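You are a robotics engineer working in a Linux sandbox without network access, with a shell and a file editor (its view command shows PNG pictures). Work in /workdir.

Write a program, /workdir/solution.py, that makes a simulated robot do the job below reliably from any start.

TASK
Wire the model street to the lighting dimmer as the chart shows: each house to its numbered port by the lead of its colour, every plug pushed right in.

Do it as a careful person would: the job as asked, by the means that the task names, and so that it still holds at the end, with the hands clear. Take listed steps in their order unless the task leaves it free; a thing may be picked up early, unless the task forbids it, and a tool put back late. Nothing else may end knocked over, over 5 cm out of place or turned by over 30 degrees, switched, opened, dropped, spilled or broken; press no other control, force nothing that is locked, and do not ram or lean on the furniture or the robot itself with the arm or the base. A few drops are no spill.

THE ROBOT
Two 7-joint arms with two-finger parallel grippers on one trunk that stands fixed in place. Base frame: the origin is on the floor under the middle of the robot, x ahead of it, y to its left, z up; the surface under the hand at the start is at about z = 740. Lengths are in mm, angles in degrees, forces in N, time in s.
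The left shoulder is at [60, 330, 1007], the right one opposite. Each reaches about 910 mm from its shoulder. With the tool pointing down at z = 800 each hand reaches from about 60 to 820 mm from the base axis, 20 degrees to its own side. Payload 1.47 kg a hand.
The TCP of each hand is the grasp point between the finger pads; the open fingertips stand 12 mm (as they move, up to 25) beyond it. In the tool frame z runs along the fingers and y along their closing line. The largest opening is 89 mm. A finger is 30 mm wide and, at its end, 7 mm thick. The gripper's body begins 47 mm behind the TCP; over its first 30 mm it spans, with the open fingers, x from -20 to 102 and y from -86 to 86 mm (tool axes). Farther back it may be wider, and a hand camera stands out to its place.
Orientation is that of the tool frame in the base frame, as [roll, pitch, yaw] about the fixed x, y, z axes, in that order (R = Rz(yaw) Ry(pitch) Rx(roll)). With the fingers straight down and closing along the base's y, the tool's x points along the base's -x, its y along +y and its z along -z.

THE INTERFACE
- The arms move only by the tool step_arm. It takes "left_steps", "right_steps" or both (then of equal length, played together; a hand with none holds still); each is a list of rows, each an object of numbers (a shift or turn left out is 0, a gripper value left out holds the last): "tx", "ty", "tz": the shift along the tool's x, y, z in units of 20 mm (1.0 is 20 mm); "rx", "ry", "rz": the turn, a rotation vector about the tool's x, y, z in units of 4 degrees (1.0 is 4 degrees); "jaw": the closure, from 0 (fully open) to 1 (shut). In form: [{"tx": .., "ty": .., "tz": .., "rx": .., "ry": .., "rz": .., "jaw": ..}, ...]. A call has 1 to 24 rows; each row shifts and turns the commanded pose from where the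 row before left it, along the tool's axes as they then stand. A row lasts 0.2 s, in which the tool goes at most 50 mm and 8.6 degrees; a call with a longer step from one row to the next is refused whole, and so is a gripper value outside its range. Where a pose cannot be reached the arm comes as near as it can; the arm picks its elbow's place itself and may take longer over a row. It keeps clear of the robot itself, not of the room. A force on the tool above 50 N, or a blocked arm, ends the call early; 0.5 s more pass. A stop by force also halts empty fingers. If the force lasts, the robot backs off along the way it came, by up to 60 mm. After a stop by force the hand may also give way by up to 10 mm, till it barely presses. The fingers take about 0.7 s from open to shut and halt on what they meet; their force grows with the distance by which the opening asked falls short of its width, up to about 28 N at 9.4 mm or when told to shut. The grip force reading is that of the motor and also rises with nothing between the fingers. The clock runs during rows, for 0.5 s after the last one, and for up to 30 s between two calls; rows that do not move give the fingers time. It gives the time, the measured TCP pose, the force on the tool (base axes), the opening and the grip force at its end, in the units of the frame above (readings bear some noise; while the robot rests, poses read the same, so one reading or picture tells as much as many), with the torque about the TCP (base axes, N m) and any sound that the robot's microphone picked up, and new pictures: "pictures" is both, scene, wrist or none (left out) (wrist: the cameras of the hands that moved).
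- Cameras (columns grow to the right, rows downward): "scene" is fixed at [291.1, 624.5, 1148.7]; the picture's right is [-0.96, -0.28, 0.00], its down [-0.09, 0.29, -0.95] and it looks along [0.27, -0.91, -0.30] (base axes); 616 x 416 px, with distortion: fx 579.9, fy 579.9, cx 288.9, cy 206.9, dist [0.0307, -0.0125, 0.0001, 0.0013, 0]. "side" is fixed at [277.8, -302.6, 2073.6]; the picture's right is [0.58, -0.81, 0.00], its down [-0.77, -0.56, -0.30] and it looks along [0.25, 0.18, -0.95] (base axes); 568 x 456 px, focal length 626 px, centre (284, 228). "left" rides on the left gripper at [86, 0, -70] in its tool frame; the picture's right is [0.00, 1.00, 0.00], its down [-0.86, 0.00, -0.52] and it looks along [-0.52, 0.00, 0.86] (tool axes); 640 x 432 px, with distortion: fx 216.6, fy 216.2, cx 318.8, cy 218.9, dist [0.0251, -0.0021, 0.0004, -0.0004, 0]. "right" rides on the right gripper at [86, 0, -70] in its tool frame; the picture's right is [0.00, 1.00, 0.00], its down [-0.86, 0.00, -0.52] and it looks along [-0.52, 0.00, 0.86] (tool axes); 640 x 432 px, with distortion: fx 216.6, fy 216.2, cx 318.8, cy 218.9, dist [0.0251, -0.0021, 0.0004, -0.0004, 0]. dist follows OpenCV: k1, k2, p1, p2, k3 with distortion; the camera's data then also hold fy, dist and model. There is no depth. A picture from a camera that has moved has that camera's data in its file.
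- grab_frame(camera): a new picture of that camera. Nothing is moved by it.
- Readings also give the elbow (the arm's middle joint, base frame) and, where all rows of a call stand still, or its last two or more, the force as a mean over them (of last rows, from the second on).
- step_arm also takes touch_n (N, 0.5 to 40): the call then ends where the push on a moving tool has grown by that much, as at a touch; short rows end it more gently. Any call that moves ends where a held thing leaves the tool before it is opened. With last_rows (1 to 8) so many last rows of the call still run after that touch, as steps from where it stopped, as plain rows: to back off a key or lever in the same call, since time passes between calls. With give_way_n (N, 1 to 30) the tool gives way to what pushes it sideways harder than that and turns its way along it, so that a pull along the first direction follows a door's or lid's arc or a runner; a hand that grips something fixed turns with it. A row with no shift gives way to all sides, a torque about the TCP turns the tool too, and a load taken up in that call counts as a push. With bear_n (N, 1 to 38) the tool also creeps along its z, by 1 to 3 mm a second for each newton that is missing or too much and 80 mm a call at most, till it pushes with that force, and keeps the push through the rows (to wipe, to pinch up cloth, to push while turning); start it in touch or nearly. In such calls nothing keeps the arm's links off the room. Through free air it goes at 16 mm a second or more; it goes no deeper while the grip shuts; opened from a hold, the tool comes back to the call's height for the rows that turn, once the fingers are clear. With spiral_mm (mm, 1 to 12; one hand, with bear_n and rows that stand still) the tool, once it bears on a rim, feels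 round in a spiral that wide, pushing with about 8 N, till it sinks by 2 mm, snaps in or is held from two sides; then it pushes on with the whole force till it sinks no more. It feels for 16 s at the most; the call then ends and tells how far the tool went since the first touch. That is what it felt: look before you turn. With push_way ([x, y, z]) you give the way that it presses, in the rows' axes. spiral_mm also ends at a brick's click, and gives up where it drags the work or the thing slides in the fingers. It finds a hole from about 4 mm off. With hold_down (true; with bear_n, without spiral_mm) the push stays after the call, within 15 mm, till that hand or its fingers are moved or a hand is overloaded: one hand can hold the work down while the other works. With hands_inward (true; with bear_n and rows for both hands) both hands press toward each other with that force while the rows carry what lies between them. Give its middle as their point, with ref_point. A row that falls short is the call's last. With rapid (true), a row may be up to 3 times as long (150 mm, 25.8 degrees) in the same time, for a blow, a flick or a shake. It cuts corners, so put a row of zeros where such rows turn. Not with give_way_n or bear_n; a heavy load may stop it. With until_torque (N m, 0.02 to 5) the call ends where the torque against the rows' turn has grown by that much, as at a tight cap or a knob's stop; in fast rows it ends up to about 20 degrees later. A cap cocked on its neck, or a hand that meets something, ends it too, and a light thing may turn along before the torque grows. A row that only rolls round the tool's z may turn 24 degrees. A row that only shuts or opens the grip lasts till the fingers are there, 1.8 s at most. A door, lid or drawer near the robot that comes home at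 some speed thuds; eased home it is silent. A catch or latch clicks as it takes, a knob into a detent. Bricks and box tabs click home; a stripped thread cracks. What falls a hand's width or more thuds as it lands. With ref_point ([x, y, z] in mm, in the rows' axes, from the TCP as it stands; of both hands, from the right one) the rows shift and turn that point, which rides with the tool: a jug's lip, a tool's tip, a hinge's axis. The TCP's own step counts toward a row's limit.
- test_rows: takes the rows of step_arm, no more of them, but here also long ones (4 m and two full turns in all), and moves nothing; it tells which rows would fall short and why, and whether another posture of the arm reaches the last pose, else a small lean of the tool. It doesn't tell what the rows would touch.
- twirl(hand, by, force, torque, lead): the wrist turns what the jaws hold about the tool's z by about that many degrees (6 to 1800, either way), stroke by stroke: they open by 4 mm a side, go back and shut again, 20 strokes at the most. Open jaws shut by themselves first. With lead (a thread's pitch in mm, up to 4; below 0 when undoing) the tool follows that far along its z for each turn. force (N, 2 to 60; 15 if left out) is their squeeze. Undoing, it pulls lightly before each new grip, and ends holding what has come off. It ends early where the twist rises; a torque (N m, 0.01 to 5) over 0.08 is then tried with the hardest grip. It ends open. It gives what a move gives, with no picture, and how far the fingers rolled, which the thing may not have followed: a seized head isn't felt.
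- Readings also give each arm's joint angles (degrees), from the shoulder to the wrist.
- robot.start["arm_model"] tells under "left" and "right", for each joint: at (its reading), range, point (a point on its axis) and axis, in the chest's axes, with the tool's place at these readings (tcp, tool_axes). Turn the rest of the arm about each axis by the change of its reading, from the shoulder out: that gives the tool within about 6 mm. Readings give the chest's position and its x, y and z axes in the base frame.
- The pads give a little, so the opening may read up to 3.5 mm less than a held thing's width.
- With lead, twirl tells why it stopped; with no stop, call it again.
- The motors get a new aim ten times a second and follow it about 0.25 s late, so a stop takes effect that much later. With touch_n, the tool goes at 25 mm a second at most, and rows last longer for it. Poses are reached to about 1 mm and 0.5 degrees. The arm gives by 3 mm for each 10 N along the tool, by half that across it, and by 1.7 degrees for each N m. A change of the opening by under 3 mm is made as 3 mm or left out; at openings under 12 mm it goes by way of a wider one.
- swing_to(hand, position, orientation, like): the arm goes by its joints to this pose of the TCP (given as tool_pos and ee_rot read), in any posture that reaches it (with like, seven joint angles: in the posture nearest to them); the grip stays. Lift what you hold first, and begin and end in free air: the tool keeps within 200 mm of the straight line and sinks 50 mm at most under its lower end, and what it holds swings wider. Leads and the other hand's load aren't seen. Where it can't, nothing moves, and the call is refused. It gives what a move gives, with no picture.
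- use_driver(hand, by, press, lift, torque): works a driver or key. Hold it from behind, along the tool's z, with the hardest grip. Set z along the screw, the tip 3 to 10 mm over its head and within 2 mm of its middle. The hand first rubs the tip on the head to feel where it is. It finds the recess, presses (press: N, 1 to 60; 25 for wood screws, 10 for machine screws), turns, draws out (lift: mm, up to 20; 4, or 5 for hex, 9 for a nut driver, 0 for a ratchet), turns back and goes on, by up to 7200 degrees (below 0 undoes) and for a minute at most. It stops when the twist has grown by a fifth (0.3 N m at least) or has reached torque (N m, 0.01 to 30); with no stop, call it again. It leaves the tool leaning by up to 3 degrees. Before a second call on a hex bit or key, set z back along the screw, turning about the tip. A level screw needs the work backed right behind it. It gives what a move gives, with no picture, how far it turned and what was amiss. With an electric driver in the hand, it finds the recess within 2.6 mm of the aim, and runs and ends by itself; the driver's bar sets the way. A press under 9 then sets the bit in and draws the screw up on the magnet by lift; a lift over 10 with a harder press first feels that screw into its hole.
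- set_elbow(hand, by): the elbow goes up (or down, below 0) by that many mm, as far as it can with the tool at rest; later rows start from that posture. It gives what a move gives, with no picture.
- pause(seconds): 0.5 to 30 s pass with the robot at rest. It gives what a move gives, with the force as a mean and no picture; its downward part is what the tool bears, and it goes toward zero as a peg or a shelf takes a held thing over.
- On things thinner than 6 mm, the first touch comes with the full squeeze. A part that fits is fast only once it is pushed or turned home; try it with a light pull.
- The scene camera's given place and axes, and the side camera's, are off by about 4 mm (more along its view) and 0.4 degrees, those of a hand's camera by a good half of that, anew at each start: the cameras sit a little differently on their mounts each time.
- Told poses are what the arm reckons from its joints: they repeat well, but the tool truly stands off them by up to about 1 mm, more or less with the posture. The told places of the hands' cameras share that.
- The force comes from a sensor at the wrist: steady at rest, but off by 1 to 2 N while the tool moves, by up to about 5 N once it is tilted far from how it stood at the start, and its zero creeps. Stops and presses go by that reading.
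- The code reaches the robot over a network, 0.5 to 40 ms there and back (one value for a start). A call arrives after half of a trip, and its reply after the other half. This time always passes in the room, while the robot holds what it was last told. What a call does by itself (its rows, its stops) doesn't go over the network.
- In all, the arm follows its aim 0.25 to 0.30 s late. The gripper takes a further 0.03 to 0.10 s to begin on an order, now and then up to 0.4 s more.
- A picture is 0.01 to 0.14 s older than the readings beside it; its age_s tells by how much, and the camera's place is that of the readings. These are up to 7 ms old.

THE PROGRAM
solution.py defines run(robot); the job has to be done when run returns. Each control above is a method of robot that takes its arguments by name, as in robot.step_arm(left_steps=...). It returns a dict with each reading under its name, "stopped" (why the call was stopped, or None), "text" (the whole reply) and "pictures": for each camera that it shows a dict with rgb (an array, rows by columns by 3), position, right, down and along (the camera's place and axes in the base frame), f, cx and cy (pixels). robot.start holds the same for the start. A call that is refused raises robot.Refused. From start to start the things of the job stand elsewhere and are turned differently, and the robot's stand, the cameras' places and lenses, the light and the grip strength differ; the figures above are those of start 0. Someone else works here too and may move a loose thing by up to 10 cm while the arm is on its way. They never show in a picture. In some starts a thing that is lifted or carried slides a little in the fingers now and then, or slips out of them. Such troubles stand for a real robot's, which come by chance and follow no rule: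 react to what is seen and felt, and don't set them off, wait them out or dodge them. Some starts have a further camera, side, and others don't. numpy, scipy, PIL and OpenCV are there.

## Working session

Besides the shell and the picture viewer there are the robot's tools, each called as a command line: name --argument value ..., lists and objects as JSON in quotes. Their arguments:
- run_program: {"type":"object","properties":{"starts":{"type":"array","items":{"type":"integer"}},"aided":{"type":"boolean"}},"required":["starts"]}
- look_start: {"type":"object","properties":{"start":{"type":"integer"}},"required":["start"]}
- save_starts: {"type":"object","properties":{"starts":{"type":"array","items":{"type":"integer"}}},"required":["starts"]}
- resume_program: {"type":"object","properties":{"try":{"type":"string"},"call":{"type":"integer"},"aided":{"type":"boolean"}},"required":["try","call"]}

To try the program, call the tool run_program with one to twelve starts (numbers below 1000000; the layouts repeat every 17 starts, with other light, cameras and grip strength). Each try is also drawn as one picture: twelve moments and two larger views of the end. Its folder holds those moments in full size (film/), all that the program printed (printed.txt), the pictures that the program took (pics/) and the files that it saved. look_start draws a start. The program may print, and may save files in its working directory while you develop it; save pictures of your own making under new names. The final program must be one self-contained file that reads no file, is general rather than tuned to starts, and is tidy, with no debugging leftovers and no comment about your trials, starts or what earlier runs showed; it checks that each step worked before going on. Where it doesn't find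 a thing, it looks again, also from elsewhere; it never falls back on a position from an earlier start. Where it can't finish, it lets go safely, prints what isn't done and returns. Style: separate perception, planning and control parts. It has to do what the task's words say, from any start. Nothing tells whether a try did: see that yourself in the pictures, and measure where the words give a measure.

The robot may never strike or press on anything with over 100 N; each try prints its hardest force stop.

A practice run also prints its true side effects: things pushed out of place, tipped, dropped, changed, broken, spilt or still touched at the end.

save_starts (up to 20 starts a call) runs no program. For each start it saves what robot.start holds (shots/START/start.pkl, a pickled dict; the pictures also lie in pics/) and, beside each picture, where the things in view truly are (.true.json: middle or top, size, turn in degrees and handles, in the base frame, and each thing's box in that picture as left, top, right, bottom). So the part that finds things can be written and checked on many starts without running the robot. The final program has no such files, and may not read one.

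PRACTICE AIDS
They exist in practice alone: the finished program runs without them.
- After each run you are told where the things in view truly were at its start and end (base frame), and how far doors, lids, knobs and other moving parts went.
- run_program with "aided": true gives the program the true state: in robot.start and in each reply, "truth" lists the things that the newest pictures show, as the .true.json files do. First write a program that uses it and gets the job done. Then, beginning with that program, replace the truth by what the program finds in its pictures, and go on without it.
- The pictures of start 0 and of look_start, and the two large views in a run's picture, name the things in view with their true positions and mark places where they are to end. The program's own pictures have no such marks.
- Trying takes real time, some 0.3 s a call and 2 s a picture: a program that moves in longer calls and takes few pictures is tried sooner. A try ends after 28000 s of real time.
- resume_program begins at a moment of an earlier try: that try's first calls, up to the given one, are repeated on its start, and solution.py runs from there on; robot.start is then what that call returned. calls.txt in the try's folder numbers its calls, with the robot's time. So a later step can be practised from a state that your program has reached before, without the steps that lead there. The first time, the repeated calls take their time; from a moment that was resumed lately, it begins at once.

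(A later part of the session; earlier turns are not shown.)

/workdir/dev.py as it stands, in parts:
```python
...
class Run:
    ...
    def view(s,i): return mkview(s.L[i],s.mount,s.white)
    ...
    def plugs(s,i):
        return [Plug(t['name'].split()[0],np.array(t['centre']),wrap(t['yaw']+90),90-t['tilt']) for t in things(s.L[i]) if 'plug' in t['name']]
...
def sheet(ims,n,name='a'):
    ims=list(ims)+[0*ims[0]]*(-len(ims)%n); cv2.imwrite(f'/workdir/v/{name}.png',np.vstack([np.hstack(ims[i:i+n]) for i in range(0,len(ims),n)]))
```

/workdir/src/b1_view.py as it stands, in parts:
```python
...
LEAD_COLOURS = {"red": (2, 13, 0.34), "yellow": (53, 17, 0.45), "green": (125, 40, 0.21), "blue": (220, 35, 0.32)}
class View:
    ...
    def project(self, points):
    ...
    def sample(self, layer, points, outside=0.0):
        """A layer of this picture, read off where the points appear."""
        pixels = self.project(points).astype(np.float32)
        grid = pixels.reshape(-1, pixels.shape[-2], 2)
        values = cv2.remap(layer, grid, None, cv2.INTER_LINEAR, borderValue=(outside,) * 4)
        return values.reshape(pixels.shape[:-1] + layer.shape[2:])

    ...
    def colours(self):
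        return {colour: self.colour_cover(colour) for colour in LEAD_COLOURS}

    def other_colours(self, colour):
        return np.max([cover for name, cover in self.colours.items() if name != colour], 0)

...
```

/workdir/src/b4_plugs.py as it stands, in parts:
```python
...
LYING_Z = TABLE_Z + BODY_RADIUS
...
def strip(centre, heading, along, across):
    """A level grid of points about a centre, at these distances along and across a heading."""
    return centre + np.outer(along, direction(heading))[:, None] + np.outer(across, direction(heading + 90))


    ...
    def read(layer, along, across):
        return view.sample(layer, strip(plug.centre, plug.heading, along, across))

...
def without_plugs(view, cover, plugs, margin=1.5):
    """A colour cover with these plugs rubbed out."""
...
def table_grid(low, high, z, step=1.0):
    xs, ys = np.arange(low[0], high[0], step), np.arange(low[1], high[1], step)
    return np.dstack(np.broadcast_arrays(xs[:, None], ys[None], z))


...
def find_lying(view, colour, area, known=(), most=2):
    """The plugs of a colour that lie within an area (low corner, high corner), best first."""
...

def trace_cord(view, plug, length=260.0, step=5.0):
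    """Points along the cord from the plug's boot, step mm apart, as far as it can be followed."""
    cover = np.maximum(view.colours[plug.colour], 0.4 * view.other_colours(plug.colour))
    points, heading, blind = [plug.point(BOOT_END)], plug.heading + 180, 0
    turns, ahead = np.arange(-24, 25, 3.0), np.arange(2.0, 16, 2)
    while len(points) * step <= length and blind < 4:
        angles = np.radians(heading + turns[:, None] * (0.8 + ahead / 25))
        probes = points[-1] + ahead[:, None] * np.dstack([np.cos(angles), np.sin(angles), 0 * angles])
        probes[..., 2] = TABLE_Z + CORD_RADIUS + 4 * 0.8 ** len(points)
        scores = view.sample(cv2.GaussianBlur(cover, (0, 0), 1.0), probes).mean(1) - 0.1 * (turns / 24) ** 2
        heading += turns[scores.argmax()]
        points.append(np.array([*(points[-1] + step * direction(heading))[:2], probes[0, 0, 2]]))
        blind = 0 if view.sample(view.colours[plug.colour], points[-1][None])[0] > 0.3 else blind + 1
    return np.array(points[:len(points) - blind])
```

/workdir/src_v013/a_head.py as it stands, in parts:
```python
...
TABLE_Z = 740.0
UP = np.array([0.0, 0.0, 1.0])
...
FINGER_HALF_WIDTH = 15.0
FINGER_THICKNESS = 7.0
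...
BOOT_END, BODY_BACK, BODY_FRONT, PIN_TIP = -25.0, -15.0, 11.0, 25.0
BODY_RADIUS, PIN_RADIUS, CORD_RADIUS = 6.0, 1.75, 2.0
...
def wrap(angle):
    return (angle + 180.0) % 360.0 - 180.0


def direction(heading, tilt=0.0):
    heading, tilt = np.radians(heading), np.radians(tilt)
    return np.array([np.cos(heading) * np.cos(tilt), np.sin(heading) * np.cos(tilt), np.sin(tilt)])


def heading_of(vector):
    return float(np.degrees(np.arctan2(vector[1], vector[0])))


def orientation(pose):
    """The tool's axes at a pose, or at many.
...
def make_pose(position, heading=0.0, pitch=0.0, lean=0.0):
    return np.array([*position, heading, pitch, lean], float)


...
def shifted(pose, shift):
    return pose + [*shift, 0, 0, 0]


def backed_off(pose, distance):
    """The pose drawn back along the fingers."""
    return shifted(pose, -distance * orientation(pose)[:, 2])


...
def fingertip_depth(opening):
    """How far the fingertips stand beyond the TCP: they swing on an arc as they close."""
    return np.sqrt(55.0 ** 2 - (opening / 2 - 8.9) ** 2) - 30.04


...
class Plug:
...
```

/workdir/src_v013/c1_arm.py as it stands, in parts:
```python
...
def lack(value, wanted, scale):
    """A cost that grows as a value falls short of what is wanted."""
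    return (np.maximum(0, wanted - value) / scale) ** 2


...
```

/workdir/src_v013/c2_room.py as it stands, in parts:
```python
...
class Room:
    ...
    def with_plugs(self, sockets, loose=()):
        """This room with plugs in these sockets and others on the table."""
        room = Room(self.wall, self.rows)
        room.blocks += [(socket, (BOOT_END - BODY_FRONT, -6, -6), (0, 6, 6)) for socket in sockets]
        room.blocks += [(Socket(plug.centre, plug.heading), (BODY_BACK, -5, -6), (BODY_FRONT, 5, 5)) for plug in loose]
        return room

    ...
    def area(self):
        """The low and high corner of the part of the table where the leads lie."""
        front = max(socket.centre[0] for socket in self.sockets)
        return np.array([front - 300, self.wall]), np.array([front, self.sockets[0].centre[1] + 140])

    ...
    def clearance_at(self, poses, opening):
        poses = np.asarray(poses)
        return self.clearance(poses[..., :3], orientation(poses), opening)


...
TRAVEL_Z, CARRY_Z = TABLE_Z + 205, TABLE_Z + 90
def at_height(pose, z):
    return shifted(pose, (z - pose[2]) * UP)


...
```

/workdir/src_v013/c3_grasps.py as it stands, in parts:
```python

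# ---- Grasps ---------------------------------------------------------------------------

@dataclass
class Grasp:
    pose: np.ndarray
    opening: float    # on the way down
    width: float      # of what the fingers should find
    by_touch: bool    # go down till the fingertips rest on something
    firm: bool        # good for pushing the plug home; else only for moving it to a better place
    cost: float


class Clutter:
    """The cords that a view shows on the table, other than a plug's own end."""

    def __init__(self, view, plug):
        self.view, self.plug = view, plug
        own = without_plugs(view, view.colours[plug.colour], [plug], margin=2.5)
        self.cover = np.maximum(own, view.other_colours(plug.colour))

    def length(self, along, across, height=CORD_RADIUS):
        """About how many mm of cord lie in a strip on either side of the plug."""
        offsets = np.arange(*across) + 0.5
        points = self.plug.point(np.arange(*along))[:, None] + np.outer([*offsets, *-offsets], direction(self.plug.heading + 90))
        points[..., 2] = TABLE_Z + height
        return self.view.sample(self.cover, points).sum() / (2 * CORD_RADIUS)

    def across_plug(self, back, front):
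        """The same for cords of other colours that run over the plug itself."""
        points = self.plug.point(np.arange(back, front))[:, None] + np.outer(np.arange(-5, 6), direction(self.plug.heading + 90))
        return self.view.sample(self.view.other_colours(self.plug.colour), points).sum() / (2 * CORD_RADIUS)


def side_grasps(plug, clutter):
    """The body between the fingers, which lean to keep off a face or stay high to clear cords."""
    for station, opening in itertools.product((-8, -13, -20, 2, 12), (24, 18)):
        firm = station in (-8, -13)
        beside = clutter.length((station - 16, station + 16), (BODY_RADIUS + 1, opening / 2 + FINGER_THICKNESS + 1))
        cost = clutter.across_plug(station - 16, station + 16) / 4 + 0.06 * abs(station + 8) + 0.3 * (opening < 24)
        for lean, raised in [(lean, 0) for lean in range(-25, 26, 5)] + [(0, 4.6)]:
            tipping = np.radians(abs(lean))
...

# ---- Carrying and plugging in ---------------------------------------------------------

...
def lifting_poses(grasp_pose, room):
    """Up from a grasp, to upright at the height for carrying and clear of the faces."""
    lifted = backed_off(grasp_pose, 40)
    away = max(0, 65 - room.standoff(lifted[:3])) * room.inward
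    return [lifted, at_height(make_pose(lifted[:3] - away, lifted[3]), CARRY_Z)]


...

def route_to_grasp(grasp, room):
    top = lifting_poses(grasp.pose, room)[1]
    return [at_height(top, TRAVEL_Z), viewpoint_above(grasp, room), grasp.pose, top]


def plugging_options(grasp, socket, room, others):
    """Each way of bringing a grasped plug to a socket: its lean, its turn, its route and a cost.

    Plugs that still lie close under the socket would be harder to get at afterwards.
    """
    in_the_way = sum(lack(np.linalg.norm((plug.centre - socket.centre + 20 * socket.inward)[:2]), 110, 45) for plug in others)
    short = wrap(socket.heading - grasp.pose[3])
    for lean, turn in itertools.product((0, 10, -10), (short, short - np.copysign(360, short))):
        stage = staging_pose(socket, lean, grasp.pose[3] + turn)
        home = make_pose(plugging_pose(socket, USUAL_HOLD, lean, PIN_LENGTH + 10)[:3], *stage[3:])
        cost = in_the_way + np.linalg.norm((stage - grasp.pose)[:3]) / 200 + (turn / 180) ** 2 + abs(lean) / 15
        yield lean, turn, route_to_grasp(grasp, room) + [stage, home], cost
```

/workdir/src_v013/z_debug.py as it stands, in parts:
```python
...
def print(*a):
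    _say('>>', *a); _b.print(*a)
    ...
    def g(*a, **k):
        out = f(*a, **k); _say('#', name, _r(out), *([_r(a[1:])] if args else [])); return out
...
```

```bash
cd /workdir && python3 - <<'E'
s=open('src/b4_plugs.py').read()
a=s.index('def trace_cord')
s=s[:a]+'''CORD_STEP = 5.0


def trace_cord(view, plug, length=90.0):
    """Points along the cord from the plug's boot, CORD_STEP apart, as far as it can be followed."""
    cover = cv2.GaussianBlur(np.maximum(view.colours[plug.colour], 0.4 * view.other_colours(plug.colour)), (0, 0), 1.0)
    points, heading, blind = [plug.point(BOOT_END)], plug.heading + 180, 0
    turns, ahead = np.arange(-24, 25, 3.0), np.arange(2.0, 16, 2)
    while len(points) * CORD_STEP <= length and blind < 4:
        angles = np.radians(heading + turns[:, None] * (0.8 + ahead / 25))
        probes = points[-1] + ahead[:, None] * np.dstack([np.cos(angles), np.sin(angles), 0 * angles])
        probes[..., 2] = TABLE_Z + CORD_RADIUS + 4 * 0.8 ** len(points)
        heading += turns[(view.sample(cover, probes).mean(1) - 0.1 * (turns / 24) ** 2).argmax()]
        points.append(np.array([*(points[-1] + CORD_STEP * direction(heading))[:2], probes[0, 0, 2]]))
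        blind = 0 if view.sample(view.colours[plug.colour], points[-1][None])[0] > 0.3 else blind + 1
    return np.array(points[:len(points) - blind])


class LeadEnd:
    """A loose plug with the first stretch of its cord, and the clutter of other cords around them.

    A station is a distance along it from the plug's middle, negative toward the cord.
    """

    def __init__(self, view, plug):
        self.view, self.plug, self.cord = view, plug, trace_cord(view, plug)
        self.last_station = BOOT_END - CORD_STEP * (len(self.cord) - 1)
        own = without_plugs(view, view.colours[plug.colour], [plug], margin=2.5)
        for point in self.point(np.arange(self.last_station, BOOT_END)):
            radius = (CORD_RADIUS + 2.5) * view.focal[0] / view.depth(point)
            cv2.circle(own, np.round(view.project(point)).astype(int).tolist(), int(np.ceil(radius)), 0.0, -1)
        self.clutter = np.maximum(own, view.other_colours(plug.colour))

    def point(self, station):
        known = np.vstack([self.cord[::-1], self.plug.point(100.0)])
        stations = [*np.linspace(self.last_station, BOOT_END, len(self.cord)), 100.0]
        return np.stack([np.interp(station, stations, values) for values in known.T], -1)

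    def heading(self, station):
        return heading_of(self.point(station + 12) - self.point(station - 12))

    def cord_length(self, centre, heading, along, across):
        """About how many mm of other cords lie in a strip on either side of a line; what isn't seen counts too."""
        offsets = np.arange(*across) + 0.5
        points = strip(centre, heading, np.arange(*along), [*offsets, *-offsets])
        return self.view.sample(self.clutter, points, outside=0.2).sum() / (2 * CORD_RADIUS)

    def covered_stations(self):
        """Where other cords run over the plug."""
        stations = np.arange(BOOT_END, PIN_TIP)
        points = strip(self.plug.centre + BODY_RADIUS / 2 * UP, self.plug.heading, stations, np.arange(-2, 3))
        return stations[self.view.sample(self.clutter, points).mean(1) > 0.4]
'''
s=s.replace('''    return centre + np.outer(along, direction(heading))[:, None] + np.outer(across, direction(heading + 90))''','''    return centre + np.outer(along, direction(heading))[:, None] + np.outer(across, direction(heading + 90))''')
open('src/b4_plugs.py','w').write(s)

s=open('src/c3_grasps.py').read()
a=s.index('# ---- Carrying and plugging in')
new='''

# ---- Grasps ---------------------------------------------------------------------------

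WORK_OPENING = 24.0

# Stations at which a lead can be pinched, and how wide it is there. The first two suit plugging in.
PINCHES = {-8: 12, -13: 12, -21: 12, 3: 12, 15: 12, 29: 3.5, -33: 7, -45: 4, -58: 4, -71: 4, -84: 4, -97: 4}


@dataclass
class Grasp:
    pose: np.ndarray
    opening: float            # on the way down
    width: float              # of what the fingers should find
    cost: float
    firm: bool = False        # good for pushing the plug home; else only for moving it to a better place
    by_touch: bool = True     # go down till the fingertips rest on something
    lifts: bool = True        # holds the plug off the table
    escape: float = 0.0       # how far to slide it along its length first, out from under other cords


def escape_for(station, covered, firm):
    """The slide that frees a plug pinched at this station from the cords over it, and a cost."""
    ahead, behind = covered[covered > station], covered[covered < station]
    if len(ahead):
        return ahead.min() - PIN_TIP - 10, 0.5 + 2 * (ahead.min() < BODY_BACK)
    return (behind.max() + 40, 1.5) if len(behind) and not firm else (0.0, 0.0)


def side_grasps(end):
    """The lead between the fingers, which lean to keep off a face or stay high to clear cords."""
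    covered, reach = end.covered_stations(), (-FINGER_HALF_WIDTH - 2, FINGER_HALF_WIDTH + 2)
    for (station, width), spare in itertools.product(PINCHES.items(), (12, 6)):
        if station < BOOT_END and station - FINGER_HALF_WIDTH < end.last_station:
            continue
        centre, heading, opening = end.point(station), end.heading(station), width + spare
        over = end.cord_length(centre, heading, reach, (0, width / 2 + 1))
        beside = end.cord_length(centre, heading, reach, (width / 2 + 1, opening / 2 + FINGER_THICKNESS + 1))
        on_body = width == 2 * BODY_RADIUS
        for lean, raised in [(lean, 0) for lean in range(-25, 26, 5) if on_body or not lean] + [(0, 4.6)] * on_body:
            tipping = np.radians(abs(lean))
            depth = (centre[2] - TABLE_Z - raised - (width / 2 + FINGER_THICKNESS) * np.sin(tipping)) / np.cos(tipping)
            pose = backed_off(make_pose(centre, heading, 0, lean), fingertip_depth(width) - depth)
            deep = not raised and (depth > 2.4 or not on_body)
            firm = deep and station in (-8, -13) and over + beside < 4
            escape, cost = escape_for(station, covered, firm)
            cost += over / 1.5 + (2.5 + beside / 20 if raised else beside / 1.5)
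            cost += abs(station + 8) / 30 + 0.3 * (spare < 12) + (lean / 15) ** 2
            if abs(lean) <= 10 or spare < 12:
                yield Grasp(pose, opening, width, cost, firm, not raised, deep, escape)


def end_grasps(end):
    """The body pinched lengthwise from above, which gets at a plug that lies right along a face."""
    plug, middle = end.plug, (BODY_BACK + BODY_FRONT) / 2
    clutter = end.cord_length(plug.point(middle), plug.heading, (-25, 25), (0, 8)) / 3
    for side, askew, pitch, overlap in itertools.product((-90, 90), (0, -8, 8), (0, 12), (9, 5, 2)):
        pose = make_pose(plug.point(middle) + 3.3 * UP, wrap(plug.heading + side + askew), pitch)
        pose = shifted(pose, orientation(pose) @ [FINGER_HALF_WIDTH - overlap, 0, -fingertip_depth(26)])
        yield Grasp(pose, 33, BODY_FRONT - BODY_BACK, 3 + clutter + (9 - overlap) / 3 + abs(askew) / 5 + pitch / 24, lifts=False)


def choose_grasp(end, room, tried, heading=None):
    """The best grasp (near a heading) that has room and is unlike those tried in vain; or None."""
    grasps = [grasp for grasp in (*side_grasps(end), *end_grasps(end))
              if heading is None or abs(wrap(grasp.pose[3] - heading)) < 35]
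    for grasp in grasps:
        alike = [other for other in tried if np.abs(wrap(other.pose - grasp.pose)).max() < 9 and other.width == grasp.width]
        grasp.cost += 6 * (not grasp.firm) + 3 * len(alike)
    best = None
    for grasp in sorted(grasps, key=lambda grasp: grasp.cost):
        if best is not None and grasp.cost >= best.cost:
            break
        clearance = room.clearance_at([backed_off(grasp.pose, d) for d in (0, 12, 25, 40, 70)], grasp.opening).min()
        grasp.cost += lack(clearance, 9, 4)
        if grasp.escape and room.clearance_at(escaped(grasp.pose, grasp), grasp.width) < 4:
            grasp.escape, grasp.cost = 0.0, grasp.cost + 3
        if clearance > 2.5 and (best is None or grasp.cost < best.cost):
            best = grasp
    return best


def escaped(pose, grasp):
    return shifted(pose, grasp.escape * direction(grasp.pose[3]))


def viewpoint_above(grasp, room):
    """A pose that has the camera as low and as nearly straight over a grasp as there is room for."""
    tips, heading = backed_off(grasp.pose, -fingertip_depth(grasp.width))[:3], grasp.pose[3]
    offers = np.array(list(itertools.product((66, 44, 22, 0, -30), (70, 95, 125, 155))))
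    poses = [make_pose(tips + ahead * direction(heading) + (up + 25) * UP, heading) for ahead, up in offers]
    return poses[np.argmin(lack(room.clearance_at(poses, WORK_OPENING), 14, 3) + offers @ [-1 / 30, 1 / 60])]


def shift_to_free_spot(end, plug, room, taken, anchor, dragged=False, trailing=False):
    """The shift that brings a plug clear of cords, faces and taken sockets, within reach of its anchor.

    A dragged plug should meet nothing on the way, and one that trails on its cord cannot be pushed.
    """
    shifts = table_grid((-132, -132), (133, 133), 0, 6).reshape(-1, 3)
    spots, (low, high) = plug.centre * [1, 1, 0] + LYING_Z * UP + shifts, room.area

    def clutter(centres, along, across):
        patch = strip(0, plug.heading, np.arange(*along, 2.0), np.arange(-across, across + 1, 2.0)).reshape(-1, 3)
        return end.view.sample(end.clutter, centres[:, None] + patch, outside=0.1).sum(1)

    distance, standoff = np.linalg.norm(shifts, axis=1), room.standoff(spots)
    cost = distance / 40 + clutter(spots, (-30, 28), 20) / 5 + clutter(spots, (-38, 36), 28) / 30
    cost += lack(standoff, 70, 22) + lack(standoff, 40, 4) + lack(-standoff, -250, 15) + lack(spots[:, 0], low[0] + 60, 10)
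    cost += lack(spots[:, 1], low[1] + 150, 15) + lack(-spots[:, 1], 110 - high[1], 15) + lack(distance, 15, 8)
    for socket in taken:
        cost += lack(np.linalg.norm(spots - socket.centre + 36 * socket.inward, axis=1), 70, 12)
    if anchor is not None:
        cost += lack(-np.linalg.norm(spots - anchor, axis=1), -330, 15)
    if dragged:
        cost += sum(clutter(spots - part * shifts, (-24, 24), 8) for part in (0.25, 0.5, 0.75)) / 15
    if trailing:
        cost += lack(-shifts @ plug.axis, -10, 10)
    return shifts[cost.argmin()]


'''
s=new+s[a:]
s=s.replace('''def route_to_grasp(grasp, room):
    top = lifting_poses(grasp.pose, room)[1]
    return [at_height(top, TRAVEL_Z), viewpoint_above(grasp, room), grasp.pose, top]
''','''def route_to_grasp(grasp, room):
    viewpoint = viewpoint_above(grasp, room)
    return [at_height(viewpoint, TRAVEL_Z), viewpoint, grasp.pose, lifting_poses(grasp.pose, room)[1]]
''')
s=s.replace('''    short = wrap(socket.heading - grasp.pose[3])
''','''    short, first_part = wrap(socket.heading - grasp.pose[3]), route_to_grasp(grasp, room)
''').replace("yield lean, turn, route_to_grasp(grasp, room) + [stage, home], cost","yield lean, turn, first_part + [stage, home], cost")
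open('src/c3_grasps.py','w').write(s)
s=open('src/c2_room.py').read()
s=s.replace("np.array([front - 300, self.wall])","np.array([max(front - 400, 230), self.wall])")
open('src/c2_room.py','w').write(s)
E
cat > t.py <<'E'
from dev import *
ims=[]
def draw(v,polys,box,z=2):
    im=np.clip(v.rgb[...,::-1]*150,0,255).astype(np.uint8); im=cv2.resize(im,None,fx=z,fy=z,interpolation=cv2.INTER_CUBIC)
    for P,c,closed in polys: cv2.polylines(im,[np.round((v.project(P)+.5)*z-.5).astype(np.int32)],closed,c,1)
    return im[box[1]*z:box[3]*z,box[0]*z:box[2]*z][::-1,::-1]
def fingers(g):
    R=orientation(g.pose); d=fingertip_depth(g.opening)
    return [g.pose[:3]+np.array([(x,s*y,d) for x,y in((-15,g.opening/2),(15,g.opening/2),(15,g.opening/2+7),(-15,g.opening/2+7))])@R.T for s in(-1,1)]
for run,st,i in (('011',13,5),('013',0,5),('013',1,5),('013',10,5),('013',0,22),('013',10,26),('013',1,22),('013',10,20),('013',1,14),('013',7,19),('013',10,28),('013',0,38)):
    R=Run(run,st); v=R.view(i); T=R.plugs(i); polys=[]; t0=time.time()
    seated=[p for p in T if p.centre[2]>765]; taken=[min(R.room.sockets,key=lambda s:np.linalg.norm(s.centre-p.centre)) for p in seated]
    P=[p for c in LEAD_COLOURS for p in find_lying(v,c,R.room.area,[q for q in seated if q.colour==c])]
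    out=[]
    for p in P:
        e=LeadEnd(v,p); room=R.room.with_plugs(taken,[q for q in P if q is not p]); g=choose_grasp(e,room,[])
        polys.append((e.cord,(255,255,255),False))
        if g is None: out.append(p.colour[0]+' NONE'); continue
        polys+=[(f,(0,0,0) if g.firm else (255,0,255),True) for f in fingers(g)]
        if not g.firm or g.cost>2: out.append(f'{p.colour[0]} w{g.width:.0f} l{g.pose[5]:.0f} {"F" if g.firm else "L"}{"" if g.by_touch else "hi"} e{g.escape:.0f} c{g.cost:.1f}')
        if not g.firm:
            q=Plug(p.colour,escaped(make_pose(p.centre),g)[:3],p.heading)
            d=shift_to_free_spot(e,q,room,taken,None,not g.lifts,g.width==4)
            polys+=[(np.array([p.centre,q.centre,q.centre+d]),(0,255,255),False),(strip(q.centre+d,p.heading,[-25,25],[-6,6]).reshape(-1,3)[[0,1,3,2]],(0,255,255),True)]
    print(run,st,i,out,round(time.time()-t0,1))
    ims.append(draw(v,polys,(190,70,440,270)))
sheet(ims,3)
E
python3 t.py
```

```text
011 13 5 ['y w26 l0 L e0 c13.8'] 3.6
013 0 5 ['y w12 l-20 L e0 c8.9', 'g w12 l15 F e0 c2.8'] 3.7
013 1 5 ['y w12 l-25 L e0 c10.3'] 3.5
013 10 5 ['y w26 l0 L e0 c11.2', 'g w12 l20 L e0 c8.5', 'b w4 l0 L e0 c7.2'] 3.9
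013 0 22 ['y w4 l0 L e0 c7.2', 'y w4 l0 L e0 c22.4'] 3.6
013 10 26 ['r w4 l0 L e0 c8.4', 'b w7 l0 L e-47 c7.3'] 3.0
013 1 22 ['r w12 l0 L e-33 c6.9', 'b w7 l0 L e-11 c7.7'] 3.2
013 10 20 ['y w12 l0 Lhi e0 c11.1', 'g w4 l0 L e0 c8.1', 'b w7 l0 L e0 c6.8'] 3.4
013 1 14 ['y w4 l0 L e0 c7.7', 'g w12 l0 L e19 c8.6'] 3.2
013 7 19 ['y w12 l0 Lhi e-27 c9.6'] 3.1
013 10 28 ['r w4 l0 L e0 c7.6', 'b w12 l0 L e21 c8.3'] 3.0
013 0 38 ['y w12 l0 L e0 c8.5', 'y w4 l0 L e-49 c9.6'] 3.4
```

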